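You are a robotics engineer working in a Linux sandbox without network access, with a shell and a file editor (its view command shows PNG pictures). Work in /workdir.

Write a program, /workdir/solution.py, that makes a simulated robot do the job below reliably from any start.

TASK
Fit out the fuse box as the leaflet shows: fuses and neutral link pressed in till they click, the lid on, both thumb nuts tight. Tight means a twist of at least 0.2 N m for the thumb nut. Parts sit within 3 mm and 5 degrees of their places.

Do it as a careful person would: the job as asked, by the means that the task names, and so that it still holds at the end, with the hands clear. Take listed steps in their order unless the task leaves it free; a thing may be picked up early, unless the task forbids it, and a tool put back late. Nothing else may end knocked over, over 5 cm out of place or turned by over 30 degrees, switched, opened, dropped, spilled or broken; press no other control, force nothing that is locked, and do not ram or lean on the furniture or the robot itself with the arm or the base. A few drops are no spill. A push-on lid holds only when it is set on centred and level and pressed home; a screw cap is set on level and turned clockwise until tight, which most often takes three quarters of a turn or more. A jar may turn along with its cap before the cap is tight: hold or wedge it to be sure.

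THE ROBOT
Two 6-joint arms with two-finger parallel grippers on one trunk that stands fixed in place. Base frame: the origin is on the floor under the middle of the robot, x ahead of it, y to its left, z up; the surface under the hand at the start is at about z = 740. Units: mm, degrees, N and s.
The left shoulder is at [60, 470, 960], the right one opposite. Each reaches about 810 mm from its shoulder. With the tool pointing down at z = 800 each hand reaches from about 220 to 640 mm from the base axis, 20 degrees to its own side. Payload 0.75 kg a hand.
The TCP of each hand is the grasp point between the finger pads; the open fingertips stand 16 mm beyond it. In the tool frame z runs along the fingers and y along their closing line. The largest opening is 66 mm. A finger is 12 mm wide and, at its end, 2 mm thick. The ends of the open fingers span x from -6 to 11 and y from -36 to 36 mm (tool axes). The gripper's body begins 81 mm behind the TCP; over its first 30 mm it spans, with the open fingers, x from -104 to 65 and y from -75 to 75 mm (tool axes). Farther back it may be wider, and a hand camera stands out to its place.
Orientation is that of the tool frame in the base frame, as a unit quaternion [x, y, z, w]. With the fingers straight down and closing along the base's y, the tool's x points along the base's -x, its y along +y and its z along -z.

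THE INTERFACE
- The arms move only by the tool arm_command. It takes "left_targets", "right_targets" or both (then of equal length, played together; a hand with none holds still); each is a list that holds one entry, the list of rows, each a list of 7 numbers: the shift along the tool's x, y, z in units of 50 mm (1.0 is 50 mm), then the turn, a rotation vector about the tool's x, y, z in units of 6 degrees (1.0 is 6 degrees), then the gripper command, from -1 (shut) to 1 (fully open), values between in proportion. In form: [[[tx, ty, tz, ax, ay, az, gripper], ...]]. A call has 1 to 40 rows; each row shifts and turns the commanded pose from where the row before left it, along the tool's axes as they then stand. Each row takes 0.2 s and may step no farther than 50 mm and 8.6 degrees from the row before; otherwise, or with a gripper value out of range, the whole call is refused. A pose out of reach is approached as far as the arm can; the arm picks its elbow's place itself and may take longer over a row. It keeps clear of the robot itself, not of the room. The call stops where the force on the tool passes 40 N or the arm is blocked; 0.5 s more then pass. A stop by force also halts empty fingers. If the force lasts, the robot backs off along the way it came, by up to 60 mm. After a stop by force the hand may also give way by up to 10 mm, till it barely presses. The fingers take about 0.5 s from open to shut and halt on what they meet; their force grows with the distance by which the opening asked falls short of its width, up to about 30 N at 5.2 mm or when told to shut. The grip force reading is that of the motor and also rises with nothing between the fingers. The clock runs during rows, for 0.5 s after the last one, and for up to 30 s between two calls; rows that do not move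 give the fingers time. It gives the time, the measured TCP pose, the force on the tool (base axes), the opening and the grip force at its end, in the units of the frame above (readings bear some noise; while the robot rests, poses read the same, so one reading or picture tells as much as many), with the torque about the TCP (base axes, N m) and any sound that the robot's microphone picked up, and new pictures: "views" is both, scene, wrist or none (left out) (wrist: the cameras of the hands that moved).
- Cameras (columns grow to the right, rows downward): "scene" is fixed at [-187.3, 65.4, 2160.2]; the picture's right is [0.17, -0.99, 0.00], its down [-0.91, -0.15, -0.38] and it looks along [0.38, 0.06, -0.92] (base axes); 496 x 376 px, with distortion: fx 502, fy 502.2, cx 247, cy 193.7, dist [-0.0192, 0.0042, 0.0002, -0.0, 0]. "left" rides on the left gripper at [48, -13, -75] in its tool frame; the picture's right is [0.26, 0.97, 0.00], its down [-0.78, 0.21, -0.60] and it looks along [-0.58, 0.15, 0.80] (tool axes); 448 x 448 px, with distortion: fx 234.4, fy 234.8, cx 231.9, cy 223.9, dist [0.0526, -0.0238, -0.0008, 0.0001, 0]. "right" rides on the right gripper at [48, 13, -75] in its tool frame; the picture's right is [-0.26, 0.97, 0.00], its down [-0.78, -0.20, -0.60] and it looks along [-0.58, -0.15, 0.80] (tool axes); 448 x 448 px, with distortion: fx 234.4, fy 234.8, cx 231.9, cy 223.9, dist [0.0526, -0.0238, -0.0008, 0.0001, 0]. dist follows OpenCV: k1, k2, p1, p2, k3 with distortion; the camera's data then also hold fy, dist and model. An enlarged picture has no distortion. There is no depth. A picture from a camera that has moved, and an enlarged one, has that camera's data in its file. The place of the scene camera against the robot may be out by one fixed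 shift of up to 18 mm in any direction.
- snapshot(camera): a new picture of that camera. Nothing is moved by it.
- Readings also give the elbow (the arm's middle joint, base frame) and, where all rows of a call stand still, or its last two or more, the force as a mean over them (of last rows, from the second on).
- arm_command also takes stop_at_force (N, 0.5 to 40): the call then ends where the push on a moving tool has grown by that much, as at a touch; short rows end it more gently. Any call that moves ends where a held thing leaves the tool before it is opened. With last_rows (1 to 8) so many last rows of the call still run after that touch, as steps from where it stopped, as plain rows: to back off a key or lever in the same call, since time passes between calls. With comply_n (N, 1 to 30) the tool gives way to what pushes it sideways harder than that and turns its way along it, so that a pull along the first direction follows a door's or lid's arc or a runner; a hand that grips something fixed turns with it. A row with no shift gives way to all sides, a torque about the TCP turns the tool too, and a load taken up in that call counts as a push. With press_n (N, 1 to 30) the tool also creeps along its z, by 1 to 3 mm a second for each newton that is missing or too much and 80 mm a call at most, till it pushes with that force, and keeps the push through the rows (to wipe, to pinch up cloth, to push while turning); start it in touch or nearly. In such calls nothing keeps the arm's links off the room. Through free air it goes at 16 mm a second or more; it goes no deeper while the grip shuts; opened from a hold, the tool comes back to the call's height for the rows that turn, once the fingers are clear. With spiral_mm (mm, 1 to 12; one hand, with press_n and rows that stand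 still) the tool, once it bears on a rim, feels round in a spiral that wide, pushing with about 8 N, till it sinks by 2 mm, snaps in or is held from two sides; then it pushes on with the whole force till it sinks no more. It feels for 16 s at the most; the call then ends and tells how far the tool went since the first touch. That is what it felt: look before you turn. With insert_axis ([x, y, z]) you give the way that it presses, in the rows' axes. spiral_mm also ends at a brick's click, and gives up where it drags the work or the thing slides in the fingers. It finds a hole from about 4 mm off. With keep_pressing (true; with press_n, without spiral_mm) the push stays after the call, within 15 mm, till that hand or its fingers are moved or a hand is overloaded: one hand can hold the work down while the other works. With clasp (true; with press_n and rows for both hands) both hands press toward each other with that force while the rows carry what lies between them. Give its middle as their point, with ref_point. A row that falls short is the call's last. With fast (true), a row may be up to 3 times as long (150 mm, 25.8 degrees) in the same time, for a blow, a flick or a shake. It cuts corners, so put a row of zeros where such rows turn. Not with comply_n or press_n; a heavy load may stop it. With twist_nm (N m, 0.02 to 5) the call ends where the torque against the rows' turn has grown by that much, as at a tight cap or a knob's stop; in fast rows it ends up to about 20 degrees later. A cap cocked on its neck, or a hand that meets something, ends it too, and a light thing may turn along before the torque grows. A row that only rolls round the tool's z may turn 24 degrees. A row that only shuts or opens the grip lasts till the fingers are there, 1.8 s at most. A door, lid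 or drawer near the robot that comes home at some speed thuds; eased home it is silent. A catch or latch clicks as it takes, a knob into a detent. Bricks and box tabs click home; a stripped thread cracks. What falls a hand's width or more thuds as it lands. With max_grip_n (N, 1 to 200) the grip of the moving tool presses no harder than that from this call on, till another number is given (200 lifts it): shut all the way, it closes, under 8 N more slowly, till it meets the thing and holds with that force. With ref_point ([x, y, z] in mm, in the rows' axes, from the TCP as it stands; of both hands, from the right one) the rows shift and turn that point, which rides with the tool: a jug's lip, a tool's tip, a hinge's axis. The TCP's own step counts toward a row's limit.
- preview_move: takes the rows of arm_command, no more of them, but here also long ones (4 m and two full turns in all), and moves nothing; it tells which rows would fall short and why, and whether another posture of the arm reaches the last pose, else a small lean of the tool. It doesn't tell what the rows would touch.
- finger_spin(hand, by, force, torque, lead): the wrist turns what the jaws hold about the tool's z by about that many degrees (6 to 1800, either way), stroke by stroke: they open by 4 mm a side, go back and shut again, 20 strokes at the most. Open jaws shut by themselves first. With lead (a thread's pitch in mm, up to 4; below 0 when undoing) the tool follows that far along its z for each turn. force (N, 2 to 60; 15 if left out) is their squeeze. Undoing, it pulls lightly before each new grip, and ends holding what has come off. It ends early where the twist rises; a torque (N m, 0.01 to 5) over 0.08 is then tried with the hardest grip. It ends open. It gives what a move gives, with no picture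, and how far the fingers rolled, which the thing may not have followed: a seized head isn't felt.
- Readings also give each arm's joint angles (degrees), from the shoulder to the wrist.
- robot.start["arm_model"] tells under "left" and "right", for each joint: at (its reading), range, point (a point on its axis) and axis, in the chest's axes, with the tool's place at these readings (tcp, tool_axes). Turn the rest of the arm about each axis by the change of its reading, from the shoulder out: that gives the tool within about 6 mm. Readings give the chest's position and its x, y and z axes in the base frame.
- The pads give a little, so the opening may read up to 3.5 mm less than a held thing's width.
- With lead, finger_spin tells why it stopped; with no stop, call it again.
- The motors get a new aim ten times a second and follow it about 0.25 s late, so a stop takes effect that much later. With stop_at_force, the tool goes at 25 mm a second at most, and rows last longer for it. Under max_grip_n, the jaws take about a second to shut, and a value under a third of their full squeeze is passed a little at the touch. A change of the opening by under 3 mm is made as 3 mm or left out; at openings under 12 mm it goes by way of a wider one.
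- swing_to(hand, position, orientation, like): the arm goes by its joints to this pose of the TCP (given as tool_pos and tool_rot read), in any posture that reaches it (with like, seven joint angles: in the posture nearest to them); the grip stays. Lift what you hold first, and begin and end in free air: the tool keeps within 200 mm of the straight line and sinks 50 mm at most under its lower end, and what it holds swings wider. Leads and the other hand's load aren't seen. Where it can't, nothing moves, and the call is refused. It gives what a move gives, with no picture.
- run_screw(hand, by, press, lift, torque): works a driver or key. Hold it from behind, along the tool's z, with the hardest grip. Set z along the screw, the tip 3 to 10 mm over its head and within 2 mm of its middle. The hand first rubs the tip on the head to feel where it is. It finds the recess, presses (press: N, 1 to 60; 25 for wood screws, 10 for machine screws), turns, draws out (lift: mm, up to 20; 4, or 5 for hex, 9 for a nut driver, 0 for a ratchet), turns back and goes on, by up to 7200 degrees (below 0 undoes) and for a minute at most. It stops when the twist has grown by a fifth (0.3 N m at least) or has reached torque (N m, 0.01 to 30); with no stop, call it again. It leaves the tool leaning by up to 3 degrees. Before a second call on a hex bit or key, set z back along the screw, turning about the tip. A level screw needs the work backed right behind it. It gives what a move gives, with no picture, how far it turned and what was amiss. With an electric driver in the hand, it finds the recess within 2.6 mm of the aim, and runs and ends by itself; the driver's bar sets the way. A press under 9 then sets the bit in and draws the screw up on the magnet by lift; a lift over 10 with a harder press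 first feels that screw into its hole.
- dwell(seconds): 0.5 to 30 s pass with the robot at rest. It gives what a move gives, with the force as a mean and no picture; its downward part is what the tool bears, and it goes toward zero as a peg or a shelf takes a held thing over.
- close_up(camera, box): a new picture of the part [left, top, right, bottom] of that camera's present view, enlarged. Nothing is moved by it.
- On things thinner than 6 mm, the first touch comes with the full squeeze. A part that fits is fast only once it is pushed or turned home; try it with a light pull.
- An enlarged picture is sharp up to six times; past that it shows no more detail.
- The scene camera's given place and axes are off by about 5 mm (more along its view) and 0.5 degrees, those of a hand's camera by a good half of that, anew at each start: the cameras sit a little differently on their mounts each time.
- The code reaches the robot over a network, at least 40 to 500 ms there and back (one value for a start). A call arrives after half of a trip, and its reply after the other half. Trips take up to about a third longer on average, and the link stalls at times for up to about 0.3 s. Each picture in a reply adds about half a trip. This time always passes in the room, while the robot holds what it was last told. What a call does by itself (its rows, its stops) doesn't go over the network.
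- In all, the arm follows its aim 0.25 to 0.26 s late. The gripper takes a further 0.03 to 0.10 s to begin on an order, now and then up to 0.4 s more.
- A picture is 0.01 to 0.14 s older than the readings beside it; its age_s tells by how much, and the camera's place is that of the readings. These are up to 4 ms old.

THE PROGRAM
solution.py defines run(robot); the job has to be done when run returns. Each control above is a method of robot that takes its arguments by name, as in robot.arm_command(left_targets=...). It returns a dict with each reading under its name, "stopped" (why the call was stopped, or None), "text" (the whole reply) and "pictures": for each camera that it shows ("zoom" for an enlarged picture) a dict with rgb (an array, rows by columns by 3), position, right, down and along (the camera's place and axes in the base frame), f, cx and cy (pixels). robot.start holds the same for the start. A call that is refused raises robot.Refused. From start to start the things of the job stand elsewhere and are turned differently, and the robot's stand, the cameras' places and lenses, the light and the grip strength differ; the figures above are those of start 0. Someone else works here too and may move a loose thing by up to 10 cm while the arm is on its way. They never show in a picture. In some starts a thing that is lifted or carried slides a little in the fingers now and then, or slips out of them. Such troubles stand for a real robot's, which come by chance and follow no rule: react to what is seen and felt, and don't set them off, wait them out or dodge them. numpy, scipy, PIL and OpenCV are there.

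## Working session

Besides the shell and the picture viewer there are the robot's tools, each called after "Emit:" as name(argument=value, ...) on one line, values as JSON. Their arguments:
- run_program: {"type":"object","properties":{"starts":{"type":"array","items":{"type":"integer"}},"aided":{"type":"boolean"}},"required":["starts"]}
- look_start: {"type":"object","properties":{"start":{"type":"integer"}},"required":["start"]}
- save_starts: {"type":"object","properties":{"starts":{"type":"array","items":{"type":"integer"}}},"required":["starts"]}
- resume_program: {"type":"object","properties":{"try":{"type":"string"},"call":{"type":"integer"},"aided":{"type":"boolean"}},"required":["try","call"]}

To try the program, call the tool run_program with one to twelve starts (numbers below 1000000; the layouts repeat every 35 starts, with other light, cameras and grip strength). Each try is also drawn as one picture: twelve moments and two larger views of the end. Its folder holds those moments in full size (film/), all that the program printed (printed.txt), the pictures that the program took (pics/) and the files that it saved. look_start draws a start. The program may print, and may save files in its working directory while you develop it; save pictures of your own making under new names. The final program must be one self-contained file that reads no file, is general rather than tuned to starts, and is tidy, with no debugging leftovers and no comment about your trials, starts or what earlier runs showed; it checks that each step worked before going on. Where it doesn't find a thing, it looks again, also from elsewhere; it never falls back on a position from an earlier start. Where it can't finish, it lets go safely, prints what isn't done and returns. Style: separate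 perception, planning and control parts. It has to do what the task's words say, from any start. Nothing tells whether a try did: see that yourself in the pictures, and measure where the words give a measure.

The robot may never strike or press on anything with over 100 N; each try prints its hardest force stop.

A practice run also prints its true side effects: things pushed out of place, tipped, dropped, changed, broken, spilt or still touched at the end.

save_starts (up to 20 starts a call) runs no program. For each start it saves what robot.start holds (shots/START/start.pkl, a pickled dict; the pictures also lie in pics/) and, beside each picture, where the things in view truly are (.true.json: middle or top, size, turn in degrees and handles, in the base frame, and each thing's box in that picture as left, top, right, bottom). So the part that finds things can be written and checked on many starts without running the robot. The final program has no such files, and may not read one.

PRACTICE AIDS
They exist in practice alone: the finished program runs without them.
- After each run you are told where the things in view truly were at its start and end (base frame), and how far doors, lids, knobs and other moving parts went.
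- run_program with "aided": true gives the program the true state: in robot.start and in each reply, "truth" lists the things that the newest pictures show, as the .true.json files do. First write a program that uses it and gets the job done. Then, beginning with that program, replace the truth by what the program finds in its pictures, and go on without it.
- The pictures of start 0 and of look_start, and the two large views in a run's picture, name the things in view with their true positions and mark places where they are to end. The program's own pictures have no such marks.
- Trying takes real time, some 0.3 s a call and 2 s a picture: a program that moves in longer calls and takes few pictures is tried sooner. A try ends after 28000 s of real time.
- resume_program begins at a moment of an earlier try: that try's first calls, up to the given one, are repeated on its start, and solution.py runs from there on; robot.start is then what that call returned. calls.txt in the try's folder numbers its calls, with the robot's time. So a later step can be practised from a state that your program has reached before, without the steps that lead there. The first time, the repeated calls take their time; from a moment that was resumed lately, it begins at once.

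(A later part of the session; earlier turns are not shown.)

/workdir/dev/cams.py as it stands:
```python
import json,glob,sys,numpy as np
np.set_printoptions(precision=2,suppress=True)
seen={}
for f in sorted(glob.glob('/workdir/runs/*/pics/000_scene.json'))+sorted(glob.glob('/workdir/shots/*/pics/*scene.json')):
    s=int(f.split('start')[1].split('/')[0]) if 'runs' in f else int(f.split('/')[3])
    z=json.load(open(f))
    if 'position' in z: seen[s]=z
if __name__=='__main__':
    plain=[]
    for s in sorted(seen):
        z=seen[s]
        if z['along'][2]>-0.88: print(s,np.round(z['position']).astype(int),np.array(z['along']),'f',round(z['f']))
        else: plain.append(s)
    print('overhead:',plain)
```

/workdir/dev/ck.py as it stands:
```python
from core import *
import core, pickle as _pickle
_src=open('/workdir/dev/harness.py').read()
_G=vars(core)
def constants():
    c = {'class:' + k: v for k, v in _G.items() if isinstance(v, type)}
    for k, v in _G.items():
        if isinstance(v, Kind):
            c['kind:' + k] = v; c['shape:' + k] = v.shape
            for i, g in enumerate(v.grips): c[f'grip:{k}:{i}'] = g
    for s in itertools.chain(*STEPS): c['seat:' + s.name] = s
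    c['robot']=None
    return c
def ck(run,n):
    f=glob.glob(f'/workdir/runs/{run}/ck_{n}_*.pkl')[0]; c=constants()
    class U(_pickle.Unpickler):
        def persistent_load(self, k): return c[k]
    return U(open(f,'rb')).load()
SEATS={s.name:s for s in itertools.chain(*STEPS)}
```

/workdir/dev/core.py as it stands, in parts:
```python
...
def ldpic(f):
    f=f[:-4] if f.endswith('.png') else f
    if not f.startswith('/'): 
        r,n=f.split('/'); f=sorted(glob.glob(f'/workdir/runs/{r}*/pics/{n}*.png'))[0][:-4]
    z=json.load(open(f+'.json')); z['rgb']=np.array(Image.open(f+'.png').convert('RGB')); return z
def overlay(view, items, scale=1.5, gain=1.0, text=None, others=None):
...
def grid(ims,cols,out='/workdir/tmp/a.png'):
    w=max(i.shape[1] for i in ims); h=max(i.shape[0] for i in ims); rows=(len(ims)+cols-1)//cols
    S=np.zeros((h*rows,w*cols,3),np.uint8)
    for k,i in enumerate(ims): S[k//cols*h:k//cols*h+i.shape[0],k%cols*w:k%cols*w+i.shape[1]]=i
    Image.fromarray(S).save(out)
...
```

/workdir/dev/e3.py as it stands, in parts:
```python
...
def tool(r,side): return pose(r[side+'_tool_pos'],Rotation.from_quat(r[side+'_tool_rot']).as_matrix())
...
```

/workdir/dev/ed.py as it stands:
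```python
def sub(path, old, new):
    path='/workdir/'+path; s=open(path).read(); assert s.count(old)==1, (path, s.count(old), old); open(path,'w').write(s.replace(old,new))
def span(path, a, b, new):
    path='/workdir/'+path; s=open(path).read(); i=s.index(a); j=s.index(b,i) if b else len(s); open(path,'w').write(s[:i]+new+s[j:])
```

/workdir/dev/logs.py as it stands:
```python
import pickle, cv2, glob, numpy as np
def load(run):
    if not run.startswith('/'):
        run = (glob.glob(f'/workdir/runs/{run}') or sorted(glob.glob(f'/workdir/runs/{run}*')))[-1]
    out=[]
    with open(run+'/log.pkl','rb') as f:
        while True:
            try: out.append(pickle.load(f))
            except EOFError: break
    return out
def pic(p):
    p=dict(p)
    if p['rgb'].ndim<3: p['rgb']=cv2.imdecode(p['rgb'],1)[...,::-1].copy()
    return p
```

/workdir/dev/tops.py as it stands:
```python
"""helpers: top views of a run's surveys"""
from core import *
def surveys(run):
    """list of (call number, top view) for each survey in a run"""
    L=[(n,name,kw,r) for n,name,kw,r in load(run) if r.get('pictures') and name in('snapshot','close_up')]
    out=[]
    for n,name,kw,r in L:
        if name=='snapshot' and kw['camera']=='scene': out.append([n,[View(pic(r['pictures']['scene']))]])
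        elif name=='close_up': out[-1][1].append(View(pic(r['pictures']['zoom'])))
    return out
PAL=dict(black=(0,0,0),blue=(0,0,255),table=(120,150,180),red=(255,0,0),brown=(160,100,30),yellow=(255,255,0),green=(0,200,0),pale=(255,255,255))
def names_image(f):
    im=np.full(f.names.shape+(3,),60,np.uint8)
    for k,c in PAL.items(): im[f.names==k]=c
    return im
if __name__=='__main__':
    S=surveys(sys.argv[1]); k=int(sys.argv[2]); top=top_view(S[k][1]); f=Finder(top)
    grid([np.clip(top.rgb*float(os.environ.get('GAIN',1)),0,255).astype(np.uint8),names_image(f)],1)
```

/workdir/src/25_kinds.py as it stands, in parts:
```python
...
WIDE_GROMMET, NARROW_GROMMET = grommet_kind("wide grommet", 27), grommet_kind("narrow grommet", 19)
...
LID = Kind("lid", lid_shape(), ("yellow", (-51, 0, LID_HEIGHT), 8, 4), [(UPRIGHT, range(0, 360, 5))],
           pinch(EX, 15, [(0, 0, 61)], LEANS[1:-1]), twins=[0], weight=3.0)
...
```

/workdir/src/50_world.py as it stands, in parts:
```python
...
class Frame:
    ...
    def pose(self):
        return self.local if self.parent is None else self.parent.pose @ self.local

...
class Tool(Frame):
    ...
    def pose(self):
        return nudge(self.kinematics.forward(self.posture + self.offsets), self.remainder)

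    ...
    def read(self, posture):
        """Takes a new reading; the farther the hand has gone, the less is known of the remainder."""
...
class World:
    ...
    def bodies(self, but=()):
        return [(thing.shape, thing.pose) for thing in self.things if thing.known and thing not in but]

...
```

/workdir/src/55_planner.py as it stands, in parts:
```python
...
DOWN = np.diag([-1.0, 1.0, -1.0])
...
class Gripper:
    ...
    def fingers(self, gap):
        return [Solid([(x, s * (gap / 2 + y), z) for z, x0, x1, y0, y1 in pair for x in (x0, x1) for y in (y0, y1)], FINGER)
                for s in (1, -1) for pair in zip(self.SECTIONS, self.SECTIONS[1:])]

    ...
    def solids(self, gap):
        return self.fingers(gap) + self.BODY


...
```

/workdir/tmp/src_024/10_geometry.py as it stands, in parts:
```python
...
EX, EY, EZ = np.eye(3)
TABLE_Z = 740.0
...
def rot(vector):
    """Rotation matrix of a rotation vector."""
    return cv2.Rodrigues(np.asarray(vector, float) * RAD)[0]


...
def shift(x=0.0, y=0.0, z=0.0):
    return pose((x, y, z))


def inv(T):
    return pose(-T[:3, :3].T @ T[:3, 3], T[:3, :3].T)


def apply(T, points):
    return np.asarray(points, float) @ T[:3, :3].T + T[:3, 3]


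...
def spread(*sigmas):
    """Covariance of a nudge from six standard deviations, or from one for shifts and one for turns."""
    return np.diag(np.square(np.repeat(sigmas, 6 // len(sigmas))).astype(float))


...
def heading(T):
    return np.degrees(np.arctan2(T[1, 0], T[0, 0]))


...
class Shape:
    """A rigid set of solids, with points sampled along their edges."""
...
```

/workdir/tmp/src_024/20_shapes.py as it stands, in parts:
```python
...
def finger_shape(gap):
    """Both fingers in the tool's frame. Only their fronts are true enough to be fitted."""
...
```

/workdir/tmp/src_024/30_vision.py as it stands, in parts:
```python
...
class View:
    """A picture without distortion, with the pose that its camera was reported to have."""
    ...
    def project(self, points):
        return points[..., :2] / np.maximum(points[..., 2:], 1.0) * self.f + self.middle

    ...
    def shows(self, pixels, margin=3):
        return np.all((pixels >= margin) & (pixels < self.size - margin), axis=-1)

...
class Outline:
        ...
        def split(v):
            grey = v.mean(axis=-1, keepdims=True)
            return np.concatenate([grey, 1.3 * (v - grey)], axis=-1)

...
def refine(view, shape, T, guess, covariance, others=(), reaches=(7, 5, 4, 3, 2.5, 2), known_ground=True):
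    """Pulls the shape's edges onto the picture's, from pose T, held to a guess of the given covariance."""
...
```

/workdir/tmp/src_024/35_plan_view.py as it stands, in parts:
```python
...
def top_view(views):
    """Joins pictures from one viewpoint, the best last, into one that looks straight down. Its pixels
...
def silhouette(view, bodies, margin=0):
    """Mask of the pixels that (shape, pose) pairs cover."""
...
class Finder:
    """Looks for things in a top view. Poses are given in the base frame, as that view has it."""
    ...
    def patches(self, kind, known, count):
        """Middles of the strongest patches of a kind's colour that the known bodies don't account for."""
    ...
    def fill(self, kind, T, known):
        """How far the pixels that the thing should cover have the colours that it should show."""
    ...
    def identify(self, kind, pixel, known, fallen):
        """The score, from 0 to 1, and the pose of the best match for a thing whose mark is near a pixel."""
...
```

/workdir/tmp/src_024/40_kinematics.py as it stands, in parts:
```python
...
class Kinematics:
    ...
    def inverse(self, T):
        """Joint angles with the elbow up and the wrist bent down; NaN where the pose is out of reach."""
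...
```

View /workdir/tmp/a.png

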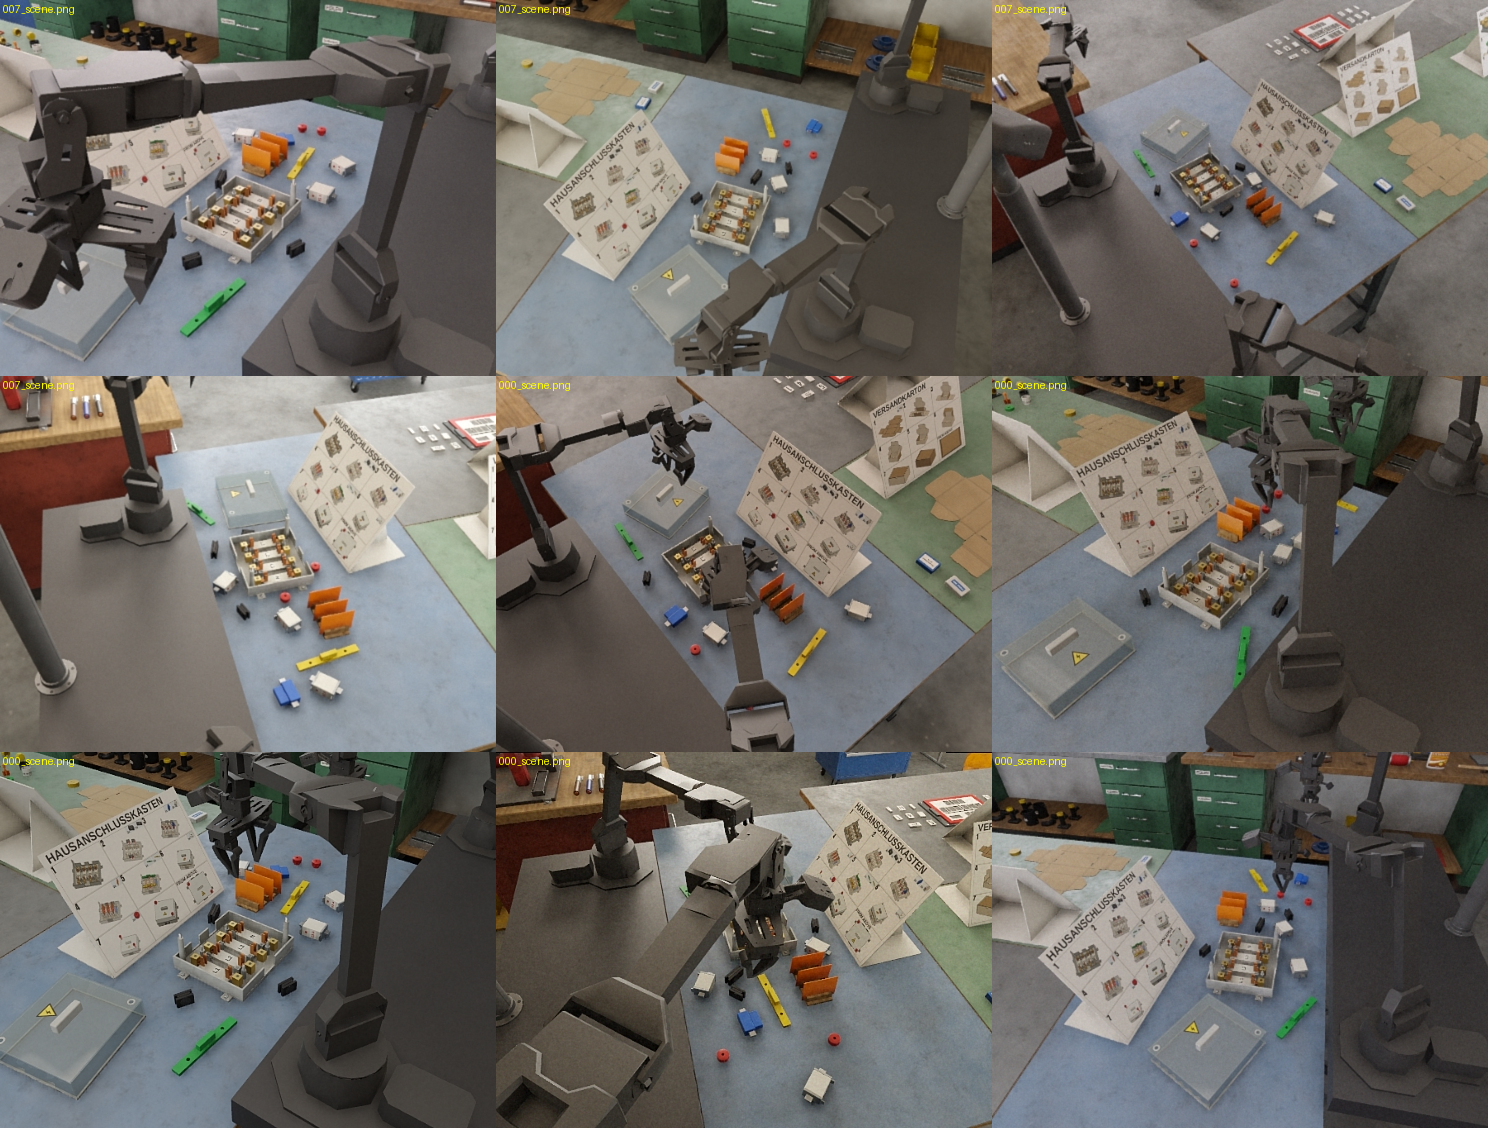

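```bash
cd /workdir/dev; grep -n "peer\|SPOT\|TAKE" ../runs/025_start38/dev.txt | sed 's/  */ /g' | cut -c1-60 | head -36 | tr '\n' ';'; python3 - <<'EOF'
from core import *
L=load('025_start38')
ims=[]
for n,name,kw,r in L:
    if name=='snapshot' and kw['camera']!='scene' and 28<n<50:
        v=View(pic(r['pictures'][kw['camera']])); ims.append(overlay(v,[],0.8,1.0,str(n)))
grid(ims,4)
EOF
```

```text
60: 28 212s peer left;63: 31 234s peer left;67: 33 251s peer left;71: 35 272s peer left;74: 38 299s SPOT fuse#10 [320.2 71.9 754.5] up [0. 1. 0.] ya;75: 38 299s SPOT fuse#11 [330.7 -66.3 754.5] up [-0. 1. 0.] ;77: 38 299s peer left;82: 41 325s peer right;84: 44 337s SPOT neutral link#6 [ 525.5 -114. 750.8] up [-0.;86: 44 337s peer right;88: 46 346s SPOT thumb nut#8 [ 461.3 -219.2 750.1] up [0. 0.;90: 46 346s peer right;93: 49 359s TAKE left narrow grommet#14 [429.2 425.7 752.7] ;141: 77 453s TAKE left narrow grommet#13 [270. 273. 752.7] w;173: 92 498s SPOT narrow grommet#13 [647.3 587.8 752.8] up [;176: 92 498s peer left;179: 95 509s peer left;183: 97 515s peer left;187: 99 524s peer left;191: 102 540s peer left;196: 105 556s peer right;199: 107 565s peer right;202: 109 571s peer right;205: 112 581s TAKE left narrow grommet#13 [647.1 587.8 752.7;231: 126 621s peer left;234: 129 633s peer left;238: 131 640s peer left;241: 133 650s SPOT lid#5 [545.2 620.4 778. ] up [ 0. -0. 1.];244: 134 656s peer left;272: 146 693s SPOT narrow grommet#13 [685.4 638.1 752.8] up ;274: 147 703s TAKE left narrow grommet#13 [685.4 638.1 752.8;302: 161 743s TAKE left narrow grommet#13 [685.4 638.1 752.8;330: 174 776s TAKE left narrow grommet#13 [685.4 638.1 752.8;358: 186 812s SPOT narrow grommet#13 [186.7 574.7 752.8] up ;
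```

View /workdir/tmp/a.png

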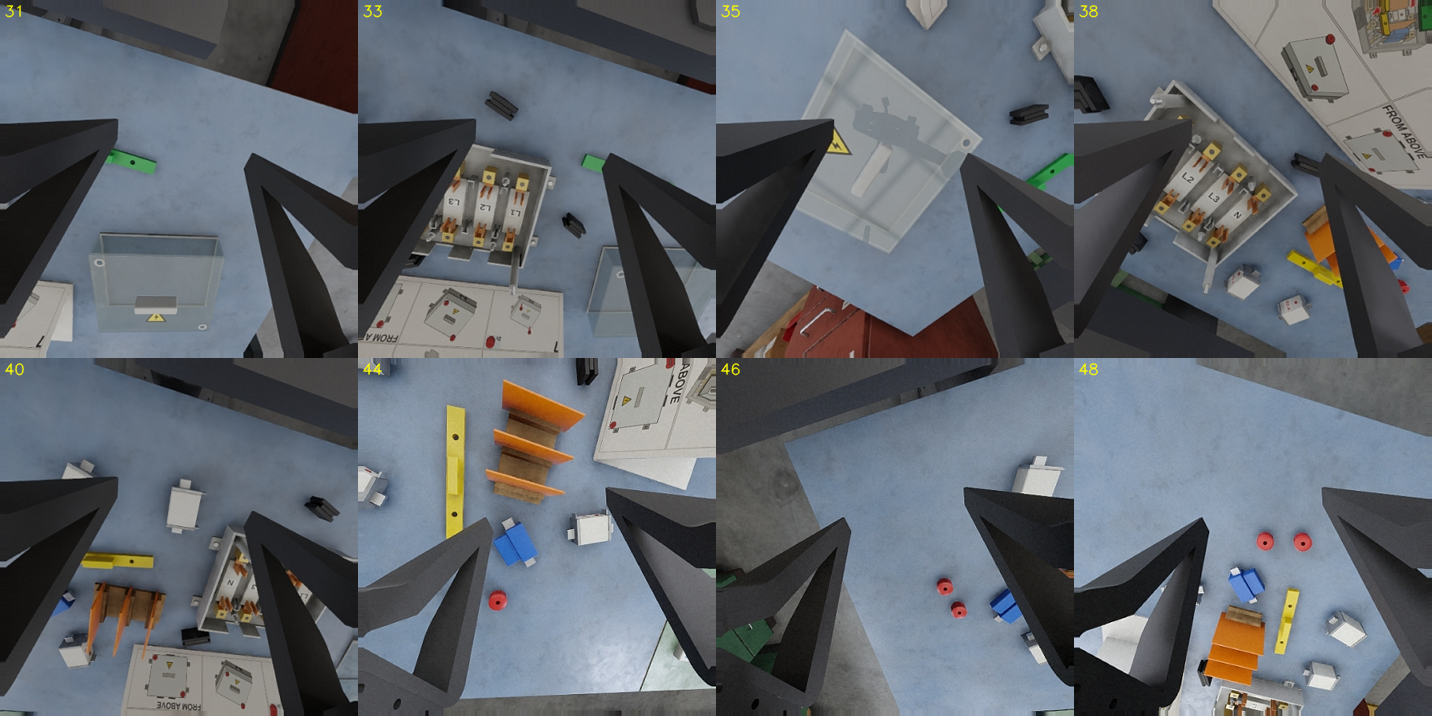

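```bash
cd /workdir/dev; cat > sw.py <<'EOF'
"""replay of hand pictures with a checkpoint's calibration"""
from ck import *
from tops import names_image, surveys
import copy
def first_ck(run):
    return min(int(f.split('ck_')[1].split('_')[0]) for f in glob.glob(f'/workdir/runs/{run}/ck_*.pkl'))
def hand_view(job,r,side):
    h=job.hands[side]; h.drive.read(r); h.tool.posture=h.drive.posture; h.tool.remainder=np.zeros(6)
    v=View(pic(r['pictures'][side])); v.pose=h.camera.pose
    v.hidden=silhouette(v,[(finger_shape(h.drive.gap),inv(h.camera.local))],8)
    return h,v
def snaps(run,lo=0,hi=9999):
    return [(n,kw['camera'],r) for n,name,kw,r in load(run) if name=='snapshot' and kw['camera']!='scene' and lo<=n<=hi]
EOF
python3 - <<'EOF'
from sw import *
run='025_start38'; job=ck(run,first_ck(run)); W=job.world
print([(t.kind.name,t.pose[:2,3].round()) for t in W.things if t.known])
ims=[]
for n,side,r in snaps(run,31,35):
    if n==33: continue
    h,v=hand_view(job,r,side); top=top_view([v]); f=Finder(top)
    known=[(s,f.into@T) for s,T in W.bodies()+[h.fingers()]]
    for px in f.patches(LID,known,5):
        sc,T=f.identify(LID,px,known,False)
        if T is not None:
            print(n,px,round(sc,2),'fill',round(f.fill(LID,T,known),2),(top.pose@T)[:3,3],heading(top.pose@T))
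    ims+= [top.rgb[:,:700],names_image(f)[:,:700]]
grid(ims,2)
EOF
```

```text
[('leaflet', array([611., 246.])), ('rack', array([514.,  14.])), ('fuse box', array([424., 250.])), ('green cover', array([322., 489.])), ('yellow cover', array([428., -21.])), ('neutral link', array([544., -98.])), ('thumb nut', array([ 519., -203.])), ('thumb nut', array([ 461., -219.])), ('fuse', array([626., -44.])), ('fuse', array([321.,  48.])), ('fuse', array([322., -89.])), ('wide grommet', array([560., 153.])), ('narrow grommet', array([270., 273.])), ('narrow grommet', array([429., 426.])), ('partition', array([514.,  59.])), ('partition', array([514.,  14.])), ('partition', array([514., -31.]))]Traceback (most recent call last):
  File "<stdin>", line 7, in <module>
  File "/workdir/dev/sw.py", line 8, in hand_view
    h=job.hands[side]; h.drive.read(r); h.tool.posture=h.drive.posture; h.tool.remainder=np.zeros(6)
                       ~~~~~~~~~~~~^^^
  File "/workdir/src/60_drive.py", line 42, in read
    self.tool = read_tool(reply, self.side)
                ~~~~~~~~~^^^^^^^^^^^^^^^^^^
  File "/workdir/src/60_drive.py", line 12, in read_tool
    return pose(reply[side + "_tool_pos"], Rotation.from_quat(reply[side + "_tool_rot"]).as_matrix())
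                ~~~~~^^^^^^^^^^^^^^^^^^^^
KeyError: 'left_tool_pos'
```

View /workdir/tmp/a.png

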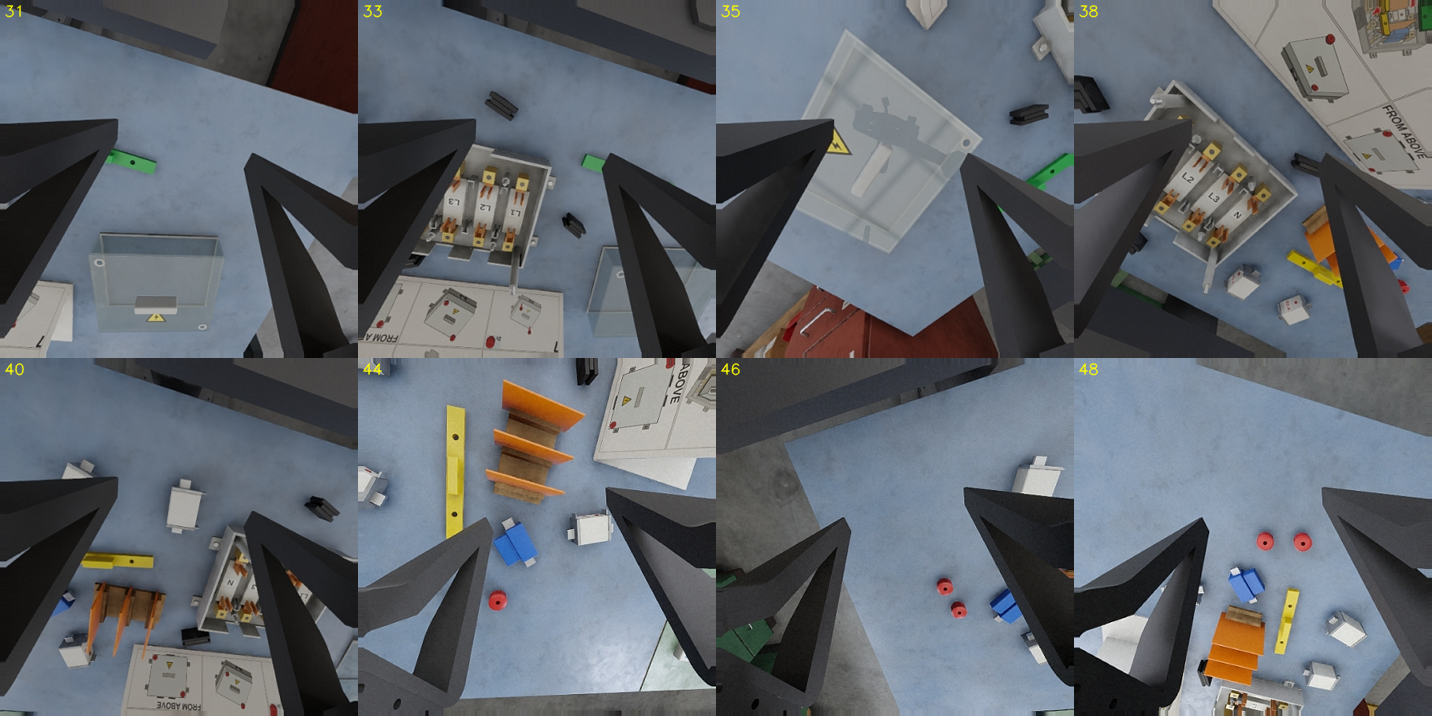

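```bash
cd /workdir/dev; python3 - <<'EOF'
from ed import *
span('dev/sw.py','def snaps(',None,'''def snaps(run,lo=0,hi=9999):
    out=[]; last={}
    for n,name,kw,r in load(run):
        if 'left_tool_pos' in r: last=r
        if name=='snapshot' and kw['camera']!='scene' and lo<=n<=hi: out.append((n,kw['camera'],{**last,**r}))
    return out
''')
EOF
python3 - <<'EOF'
from sw import *
run='025_start38'; job=ck(run,first_ck(run)); W=job.world
ims=[]
for n,side,r in snaps(run,31,35):
    if n==33: continue
    h,v=hand_view(job,r,side); top=top_view([v]); f=Finder(top)
    known=[(s,f.into@T) for s,T in W.bodies()+[h.fingers()]]
    for px in f.patches(LID,known,5):
        sc,T=f.identify(LID,px,known,False)
        if T is not None:
            print(n,px,round(sc,2),'fill',round(f.fill(LID,T,known),2),(top.pose@T)[:3,3],heading(top.pose@T))
    ims+= [top.rgb[:,:700],names_image(f)[:,:700]]
grid(ims,2)
EOF
```

```text
31 [157.5 133.5] 0.21 fill 0.45 [544.28 620.97 740.55] -170.57276437098594
35 [153.5 233.5] 0.09 fill 0.5 [621.11 591.23 740.18] -51.46255566338406
```

View /workdir/tmp/a.png

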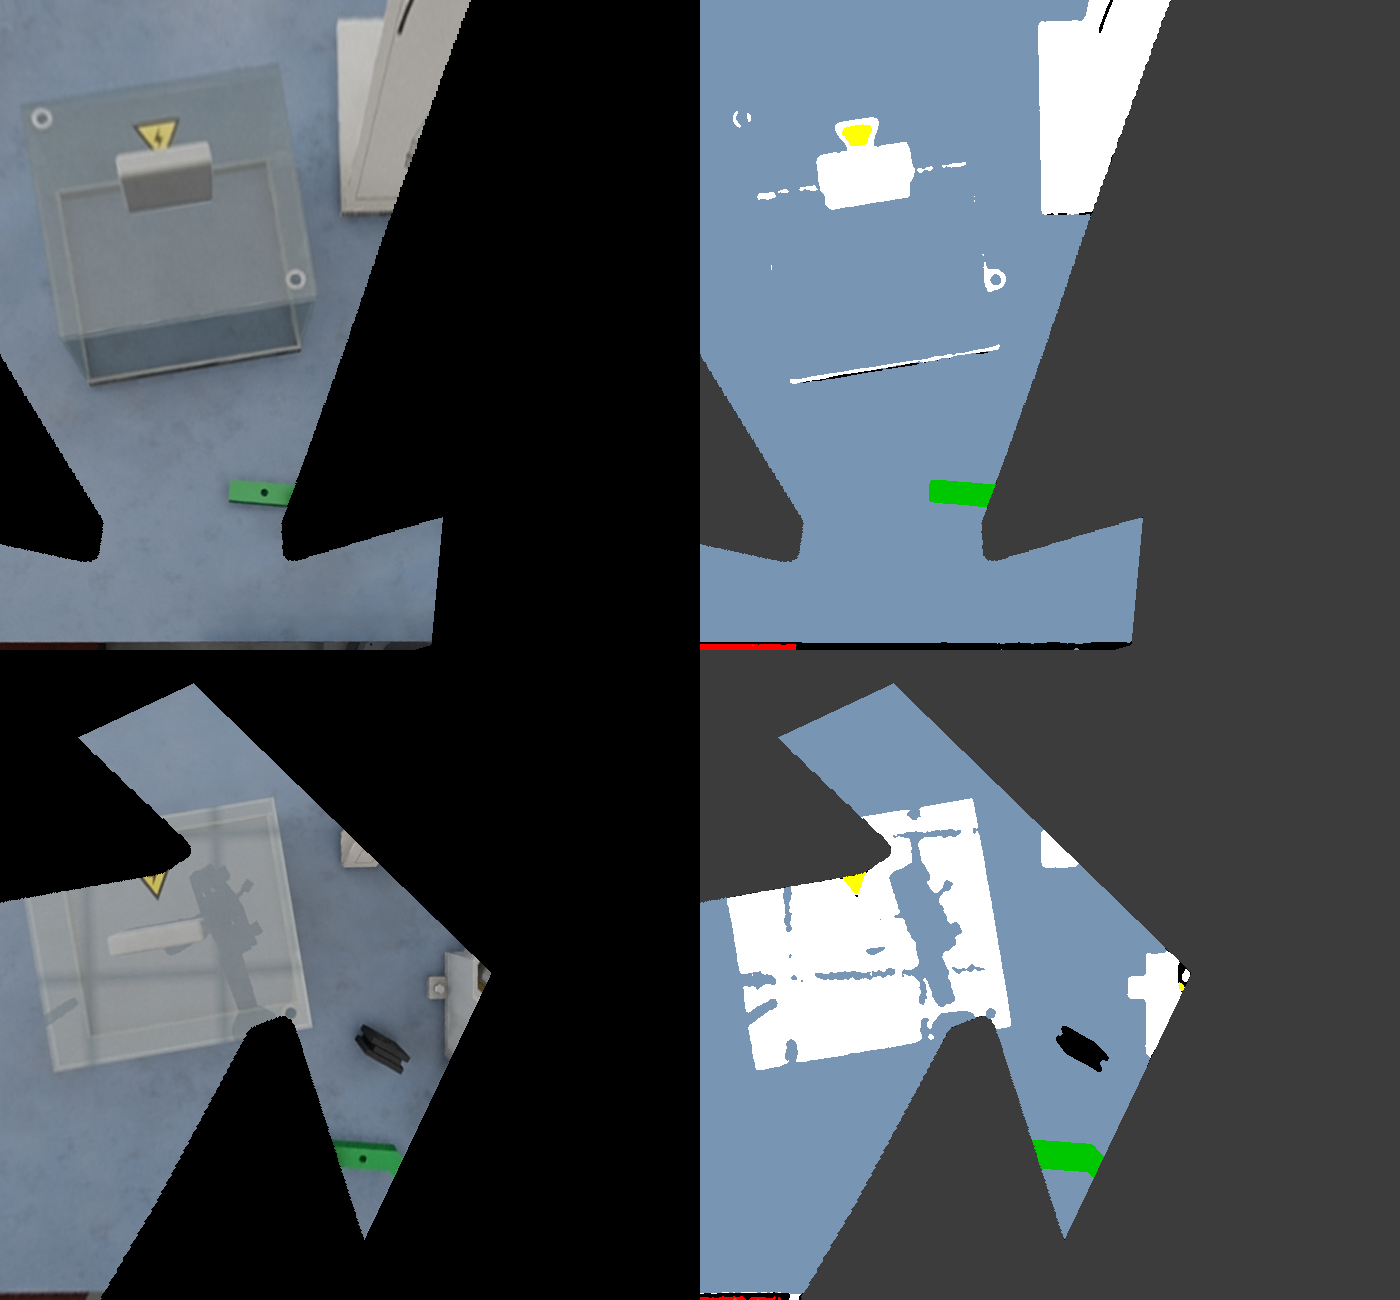

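```bash
cd /workdir/dev; ls ../runs | awk -F_ '{print $1}' | uniq -c | tail -12 | tr '\n' ' '; python3 - <<'EOF'
from core import *
L=load('025_start38')
for t in L[0][3]['truth'][:3]: print(t)
print([ (n,name,len(r.get('truth',[]))) for n,name,kw,r in L if not name.startswith('note')][:20])
print(L[0][3]['arm_model']['left']['joints'] if 'joints' in L[0][3]['arm_model']['left'] else L[0][3]['arm_model']['left'].keys())
EOF
cat ../src/40_kinematics.py | sed -n 1,79p
```

```text
      1 014       1 015       1 016       4 017       4 018       4 019       4 020       1 021       8 022       4 023      12 024      12 025 {'name': 'wide grommet', 'centre': [558.0, 153.0, 753.0], 'size': [54.0, 18.0, 26.0], 'yaw': 112.0, 'tilt': 0, 'foot_top_z': [740.0, 765.0]}
{'name': 'narrow grommet', 'centre': [429.0, 426.0, 753.0], 'size': [38.0, 18.0, 26.0], 'yaw': -120.0, 'tilt': 0, 'foot_top_z': [740.0, 765.0]}
{'name': 'narrow grommet', 'centre': [268.0, 274.0, 753.0], 'size': [38.0, 18.0, 26.0], 'yaw': -110.0, 'tilt': 0, 'foot_top_z': [740.0, 765.0]}
[(0, 'start', 15), (1, 'swing_to', 15), (2, 'arm_command', 15), (3, 'swing_to', 15), (4, 'arm_command', 15), (5, 'snapshot', 15), (6, 'close_up', 15), (7, 'close_up', 15), (8, 'close_up', 15), (9, 'close_up', 15), (10, 'close_up', 15), (11, 'close_up', 15), (12, 'close_up', 15), (13, 'arm_command', 15), (14, 'arm_command', 16), (15, 'snapshot', 16), (16, 'arm_command', 16), (17, 'arm_command', 16), (18, 'snapshot', 16), (19, 'arm_command', 15)]
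dict_keys(['at', 'range', 'point', 'axis', 'slides', 'tcp', 'tool_axes'])


# =====================================================================================
# Kinematics of one arm, as its motors read it. All functions take stacks of postures.
# =====================================================================================

REAL_JOINTS = [0, 1, 3, 4, 5, 6]


def about(axis, degrees):
    """Stack of rotations about the y (1) or z (2) axis."""
    c, s = np.cos(degrees * RAD), np.sin(degrees * RAD)
    R = np.zeros(np.shape(degrees) + (3, 3))
    i, j = (axis + 1) % 3, (axis + 2) % 3
    R[..., axis, axis], R[..., i, i], R[..., j, j], R[..., j, i], R[..., i, j] = 1, c, c, s, -s
    return R


class Kinematics:
    def __init__(self, start, side):
        model = start["arm_model"][side]
        points = np.array(model["point"])
        self.range = np.array(model["range"])[REAL_JOINTS]
        self.sense = np.sign(model["axis"][0][2])
        self.shoulder = points[1] + start["chest position"]
        upper = points[3] - points[1]
        self.upper = np.linalg.norm(upper)
        self.crank = np.degrees(np.arctan2(60, 300))
        self.fore = np.linalg.norm(points[5] - points[3])
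        self.hand = np.linalg.norm(np.array(model["tcp"]) - points[5])

    def chain(self, q):
        """The elbow, the wrist, the tool's pose and the six joint axes."""
        q = np.asarray(q, float)
        base = about(2, self.sense * q[..., 0])
        fore = base @ about(1, q[..., 1] + q[..., 2])
        rolled = fore @ about(2, self.sense * q[..., 3])
        R = rolled @ about(1, q[..., 4]) @ about(2, self.sense * q[..., 5])
        elbow = self.shoulder + self.upper * (base @ about(1, q[..., 1] + self.crank))[..., 2]
        wrist = elbow + self.fore * fore[..., 2]
        T = np.zeros(q.shape[:-1] + (4, 4))
        T[..., :3, :3], T[..., :3, 3], T[..., 3, 3] = R, wrist + self.hand * R[..., 2], 1
        axes = np.stack([self.sense * base[..., 2], base[..., 1], base[..., 1],
                         self.sense * fore[..., 2], rolled[..., 1], self.sense * R[..., 2]], axis=-2)
        return elbow, wrist, T, axes

    def forward(self, q):
        return self.chain(q)[2]

    def jacobian(self, q):
        """The tool's nudge for a degree of each joint."""
        elbow, wrist, T, axes = self.chain(q)
        points = np.array([self.shoulder, self.shoulder, elbow, wrist, wrist, wrist])
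        return np.vstack([np.cross(axes, T[:3, 3] - points).T * RAD, axes.T])

    def weight(self, q):
        """Roughly the torque of the arm's own weight on each joint, in N m."""
        elbow, wrist, T, axes = self.chain(q)
        masses = ((0.3 * self.shoulder + 0.7 * elbow, 0.8, 1), ((elbow + wrist) / 2, 0.75, 2),
                  (apply(T, (-10, 0, -110)), 0.9, 5))
        points = np.array([self.shoulder, self.shoulder, elbow, wrist, wrist, wrist])
        return sum(np.cross(axes, place - points)[:, 2] * -0.00981 * mass * (np.arange(6) <= last)
                   for place, mass, last in masses)

    def inverse(self, T):
        """Joint angles with the elbow up and the wrist bent down; NaN where the pose is out of reach."""
        R = T[..., :3, :3]
        x, y, z = np.moveaxis(T[..., :3, 3] - self.hand * R[..., 2] - self.shoulder, -1, 0)
        distance = np.sqrt(x * x + y * y + z * z)
        with np.errstate(invalid="ignore"):
            bend = np.arccos((distance ** 2 - self.upper ** 2 - self.fore ** 2) / (2 * self.upper * self.fore))
        lean = (np.arctan2(np.hypot(x, y), z)
                - np.arctan2(self.fore * np.sin(bend), self.upper + self.fore * np.cos(bend))) / RAD
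        swing, slope = np.arctan2(y, x) / RAD, lean + bend / RAD
        W = np.swapaxes(about(2, swing) @ about(1, slope), -1, -2) @ R
        return np.stack([self.sense * swing, lean - self.crank, bend / RAD + self.crank,
                         self.sense * np.arctan2(W[..., 1, 2], W[..., 0, 2]) / RAD,
                         np.arccos(np.clip(W[..., 2, 2], -1, 1)) / RAD,
                         self.sense * np.arctan2(W[..., 2, 1], -W[..., 2, 0]) / RAD], axis=-1)
```

```bash
cd /workdir/dev; python3 - <<'EOF'
from sw import *
from cams import seen
job=ck('025_start38',49)
print(job.hands['left'].drive.kinematics.range.T, job.hands['left'].drive.kinematics.sense)
pts=np.array([(x,y,TABLE_Z) for x in range(220,701,20) for y in range(-420,721,20)])
for s in (38,42,44,53,79,105,108,120,147,0,6,14,15,18):
    z=dict(seen[s]); z['rgb']=np.zeros((376,496,3),np.uint8); v=View(z); into=inv(v.pose)
    px=v.project(apply(into,pts)); ok=v.shows(px,0); px=px[ok].astype(int)
    row=[]
    for side,sign in (('left',1),('right',-1)):
        h=job.hands[side]; arm=h.drive.kinematics; r=[]
        for az in (-30,0,30,60,90,115):
            q=arm.inverse(pose((220,760*sign,1100),rot(60*sign*EZ)@DOWN)); q[5]=0; q[0]+=az*sign*arm.sense
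            h.drive.posture=q; h.tool.posture=q
            m=silhouette(v,[(Shape(so,50.0),into@T) for so,T in h.solids()],4)
            r.append(int(100*m[px[:,1],px[:,0]].mean()))
        row.append(r)
    st=silhouette(v,[(Shape(so,50.0),into@T) for so,T in job.planner.stands],2)
    print(s,v.pose[:3,3].round(),'in view %.0f%%'%(100*ok.mean()),row,'stands',int(100*st[px[:,1],px[:,0]].mean()))
EOF
```

```text
[[-175. -104.    2. -175. -105. -175.]
 [ 175.   70.  178.  175.  126.  175.]] -1.0
38 [ -77.  948. 1435.] in view 97% [[31, 48, 91, 20, 18, 16], [0, 0, 0, 0, 0, 0]] stands 7
42 [  94. 1019. 1900.] in view 99% [[32, 17, 0, 0, 0, 0], [0, 0, 0, 0, 0, 0]] stands 0
44 [-225. -822. 2191.] in view 100% [[0, 0, 0, 0, 0, 0], [14, 7, 5, 3, 3, 3]] stands 2
53 [  29. -673. 1770.] in view 89% [[0, 0, 0, 0, 0, 0], [2, 0, 0, 0, 0, 0]] stands 0
79 [ -22. -496. 1996.] in view 98% [[0, 0, 0, 0, 0, 0], [0, 0, 0, 0, 0, 0]] stands 0
105 [ -85.  876. 1538.] in view 98% [[53, 79, 77, 28, 24, 21], [0, 0, 0, 0, 0, 0]] stands 5
108 [ -71.  921. 1476.] in view 98% [[39, 64, 92, 21, 18, 16], [0, 0, 0, 0, 0, 0]] stands 6
120 [ 186. -586. 1533.] in view 97% [[0, 0, 0, 0, 0, 0], [1, 0, 0, 0, 0, 0]] stands 0
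147 [ 303.  931. 1515.] in view 97% [[64, 3, 0, 0, 0, 0], [0, 0, 0, 0, 0, 0]] stands 0
0 [-187.   65. 2160.] in view 100% [[3, 2, 2, 1, 1, 1], [0, 0, 0, 0, 0, 0]] stands 0
6 [-169.  298. 2183.] in view 100% [[10, 5, 3, 2, 1, 1], [0, 0, 0, 0, 0, 0]] stands 0
14 [ 156.  448. 1868.] in view 99% [[7, 0, 0, 0, 0, 0], [0, 0, 0, 0, 0, 0]] stands 0
15 [ 148. -195. 1795.] in view 100% [[0, 0, 0, 0, 0, 0], [0, 0, 0, 0, 0, 0]] stands 0
18 [ -93.  381. 2152.] in view 100% [[11, 4, 1, 0, 0, 0], [0, 0, 0, 0, 0, 0]] stands 0
```

```bash
cd /workdir/dev; python3 - <<'EOF'
from core import *
def rect(f,z):
    v=View(ldpic(f)); xs=np.arange(500,-700,-2.0); ys=np.arange(1400,300,-2.0)
    P=np.array([[(x,y,z) for y in ys] for x in xs]); px=v.project(apply(inv(v.pose),P.reshape(-1,3))).reshape(len(xs),len(ys),2)
    im=cv2.remap(v.rgb,px.astype(np.float32),None,cv2.INTER_LINEAR)
    for x,y in ((-105,756),(220,760),(60,470)): cv2.circle(im,(int((1400-y)/2),int((500-x)/2)),6,(0,255,0),2)
    cv2.putText(im,f'z={z}',(4,16),0,0.5,(255,255,0),1); return cv2.resize(im,None,fx=0.65,fy=0.65)
F=['/workdir/runs/025_start44/pics/007_scene','/workdir/shots/9/pics/000_scene','/workdir/runs/025_start53/pics/007_scene','/workdir/runs/024_start18/pics/007_scene']
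grid([rect(f,z) for z in (800,900) for f in F],4)
EOF
```

```text
(no output)
```

View /workdir/tmp/a.png

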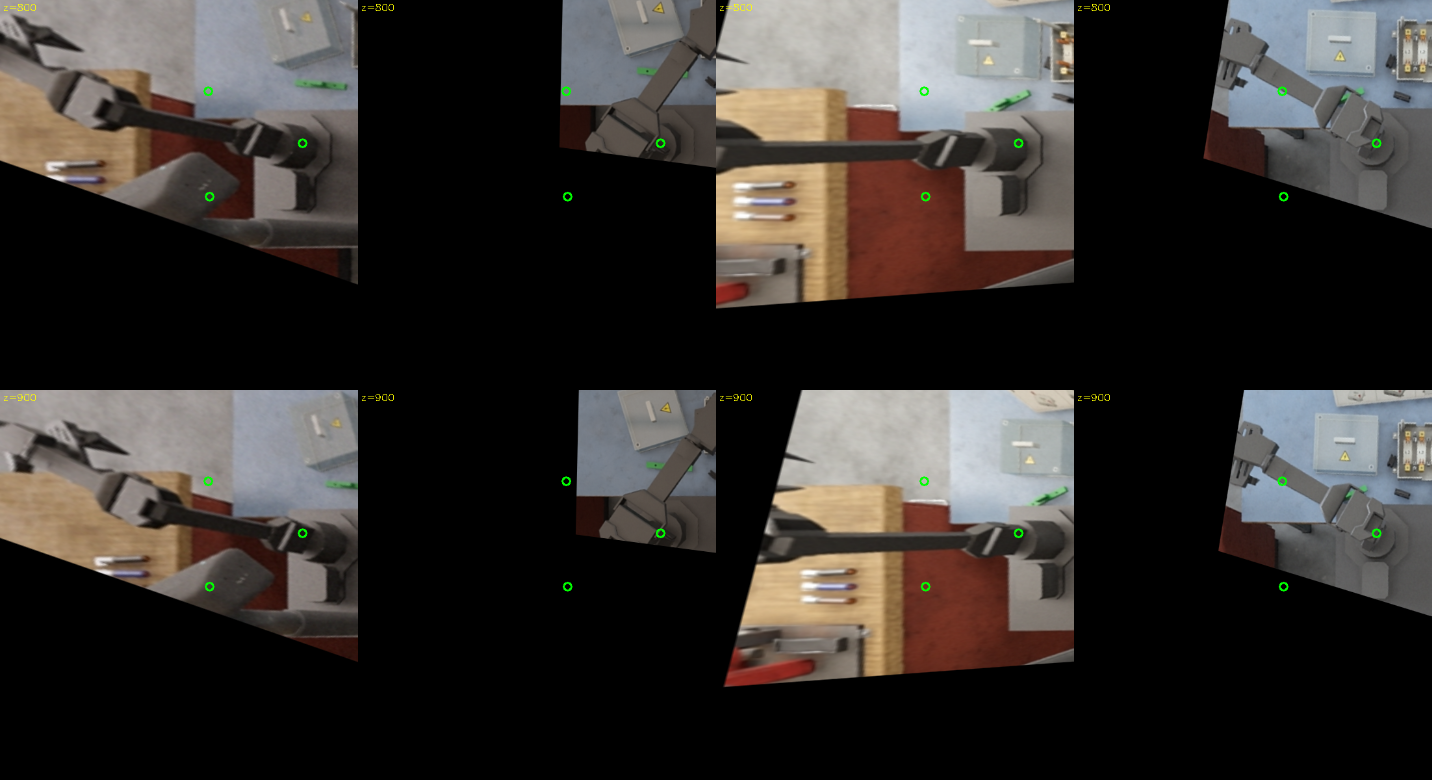

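```bash
cd /workdir/dev; cat > t33.py <<'EOF'
from core import *
kinds={k.name:k for k in globals().values() if isinstance(k,Kind)}
for run in sys.argv[1:]:
    L=load(run); pics={n:r for n,name,kw,r in L if name=='snapshot' and kw['camera']!='scene'}
    out=[]; seen=set()
    for n,name,kw,r in L:
        if name=='note:match' and 'grommet' in kw['name'] and n in pics and n not in seen and kw['support']>0.3:
            P=kw['camera']@kw['fit']
            if abs(P[2,3]-740)>4 or kw['fit'][2,3]>200: continue
            if any(t[0]=='fuse box' and np.abs(t[1]-P)[:2,3].max()<100 for t in kw['things']): continue
            seen.add(n)
            v=View(pic(list(pics[n]['pictures'].values())[0])); into=inv(kw['camera'])
            oth=[(finger_shape(g),into@T) for T,g in kw['tools'].values()]+[(kinds[nm].shape,into@T) for nm,T in kw['things'] if np.linalg.norm((T-P)[:3,3])>14]
            own=kinds[kw['name'].split('#')[0]]; rival=WIDE_GROMMET if own is NARROW_GROMMET else NARROW_GROMMET
            fits=[refine(v,rival.shape,kw['fit']@shift(d),kw['fit']@shift(d),spread(2,2),oth) for d in (-8,0,8)]
            out.append(f"{own.name[0]}{kw['fit'][2,3]:.0f}:{kw['support']:.2f}/{max(f.support for f in fits):.2f}")
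    print(run,' '.join(out[:12]),flush=True)
EOF
python3 t33.py 025_start{53,38,42,44,47,52,39,40,43,46,48,50} 024_start{0,1,2,10}
```

```text
025_start53 n166:0.72/0.47 n121:0.75/0.51 n172:0.70/0.51 n127:0.71/0.53 n174:0.66/0.71 n131:0.70/0.72 n189:0.71/0.71 n144:0.77/0.75 n158:0.70/0.72 n112:0.77/0.74 n169:0.71/0.75 n122:0.75/0.76
025_start38 n169:0.69/0.50 n120:0.76/0.56 n164:0.73/0.54 n188:0.35/0.07
025_start42 n162:0.80/0.57 n124:0.79/0.57 n170:0.75/0.52 n126:0.77/0.56 n175:0.69/0.51 n128:0.75/0.56 w175:0.66/0.64 w127:0.73/0.67
025_start44 n186:0.69/0.49 n136:0.77/0.55 n179:0.69/0.51 n131:0.72/0.52 w176:0.65/0.54 w179:0.62/0.54 w134:0.66/0.58
025_start47 n175:0.67/0.48 n125:0.73/0.56 n174:0.69/0.69 n121:0.76/0.78 w168:0.64/0.56 w117:0.71/0.65
025_start52 n175:0.73/0.50 n129:0.79/0.57 n182:0.72/0.51 n129:0.75/0.54 w151:0.80/0.75 w105:0.79/0.73
025_start39 n171:0.68/0.51 n124:0.73/0.55 n160:0.71/0.52 n115:0.69/0.52 w161:0.85/0.68 w116:0.86/0.68 w170:0.59/0.51 w124:0.69/0.60
025_start40 n177:0.73/0.47 n130:0.73/0.51 n159:0.75/0.54 n112:0.75/0.57 n161:0.73/0.54 n110:0.76/0.56 w166:0.70/0.62 w119:0.73/0.69 w172:0.68/0.61 w125:0.74/0.66
025_start43 n176:0.69/0.53 n129:0.77/0.58 n159:0.76/0.56 n115:0.76/0.57 w171:0.77/0.70 w123:0.77/0.74
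025_start46 n168:0.69/0.48 n124:0.70/0.50 n170:0.69/0.49 n123:0.72/0.52 n164:0.66/0.48 n119:0.70/0.51 w169:0.70/0.62 w125:0.72/0.64
025_start48 n175:0.76/0.58 n127:0.78/0.57 n169:0.71/0.60 n121:0.73/0.61 w170:0.71/0.68 w125:0.79/0.74
025_start50 n162:0.69/0.54 n171:0.73/0.51 n123:0.77/0.56 n158:0.88/0.57 n115:0.90/0.65 n172:0.72/0.51 n124:0.76/0.55 w178:0.72/0.68 w169:0.75/0.67 w121:0.75/0.69
024_start0 n170:0.73/0.54 n127:0.77/0.55 n167:0.81/0.52 n121:0.79/0.53 n172:0.73/0.55 n126:0.77/0.56 w182:0.76/0.68 w136:0.82/0.72 w176:0.72/0.64 w129:0.71/0.63
024_start1 n177:0.67/0.46 n146:0.34/0.44 n170:0.77/0.63 n124:0.81/0.64 n160:0.73/0.54 n112:0.69/0.55 w175:0.68/0.64 w128:0.75/0.70
024_start2 n181:0.75/0.49 n134:0.79/0.52 n184:0.78/0.57 n131:0.80/0.58 w177:0.77/0.68 w131:0.79/0.71
024_start10 n168:0.68/0.48 n123:0.74/0.54 n169:0.71/0.51 n121:0.76/0.56 w170:0.71/0.65 w122:0.76/0.70
```

```bash
cd /workdir/dev; grep "TAKE.*grommet\|see.*grommet" ../runs/025_start47/dev.txt | sed 's/  */ /g' | cut -c1-110 | grep -A2 TAKE | head -14; grep "TAKE.*grommet\|see.*grommet" ../runs/025_start53/dev.txt | sed 's/  */ /g' | cut -c1-110 | grep -A2 "124 .*TAKE"
```

```text
 29 228s TAKE left narrow grommet#14 [342.1 284.2 752.7] width 17.9 lean 0 q [ 32.6 21.4 123.1 2.9 35. 50.8]
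 32 235s see narrow grommet#14 sup 0.67 n 501 d [-0.1 -0.5 -1.1 -0.1 -0.2 0. ]
 32 235s see+ narrow grommet#14 sup 0.67 n 500 d [-0.1 -0.5 -1. -0.2 -0.3 -0. ]
--
 55 318s TAKE left narrow grommet#13 [545.2 136.5 752.7] width 17.9 lean -10 q [36.9 58.5 49.9 -6.5 66.5 62.9]
 58 326s see narrow grommet#13 sup 0.69 n 377 d [ 0.7 -0.1 0.3 -0.1 0. 0.7]
 58 326s see+ narrow grommet#13 sup 0.70 n 379 d [ 0.8 -0. 0.1 -0.1 0. 0.9]
--
 93 450s TAKE left wide grommet#12 [248.4 -53.6 752.7] width 17.9 lean -10 q [ 67.9 63.4 41.1 8.1 83.7 -150.5]
 96 460s see wide grommet#12 sup 0.64 n 539 d [-0.2 -0.6 0.6 -0.1 0. 0.2]
 96 460s see+ wide grommet#12 sup 0.64 n 539 d [-0.2 -0.6 0.6 -0.1 0.1 0.3]
 124 685s TAKE left narrow grommet#14 [236.5 394. 752.8] width 17.9 lean 0 q [ 24.6 4.9 154.3 -1. 21.9 -83.6]
 127 701s see narrow grommet#14 sup 0.66 n 445 d [-0.6 1.9 0.7 0. 0.2 -0.1]
 127 701s see+ narrow grommet#14 sup 0.66 n 429 d [-0.6 1.9 0.7 0. 0.2 -0.2]
```

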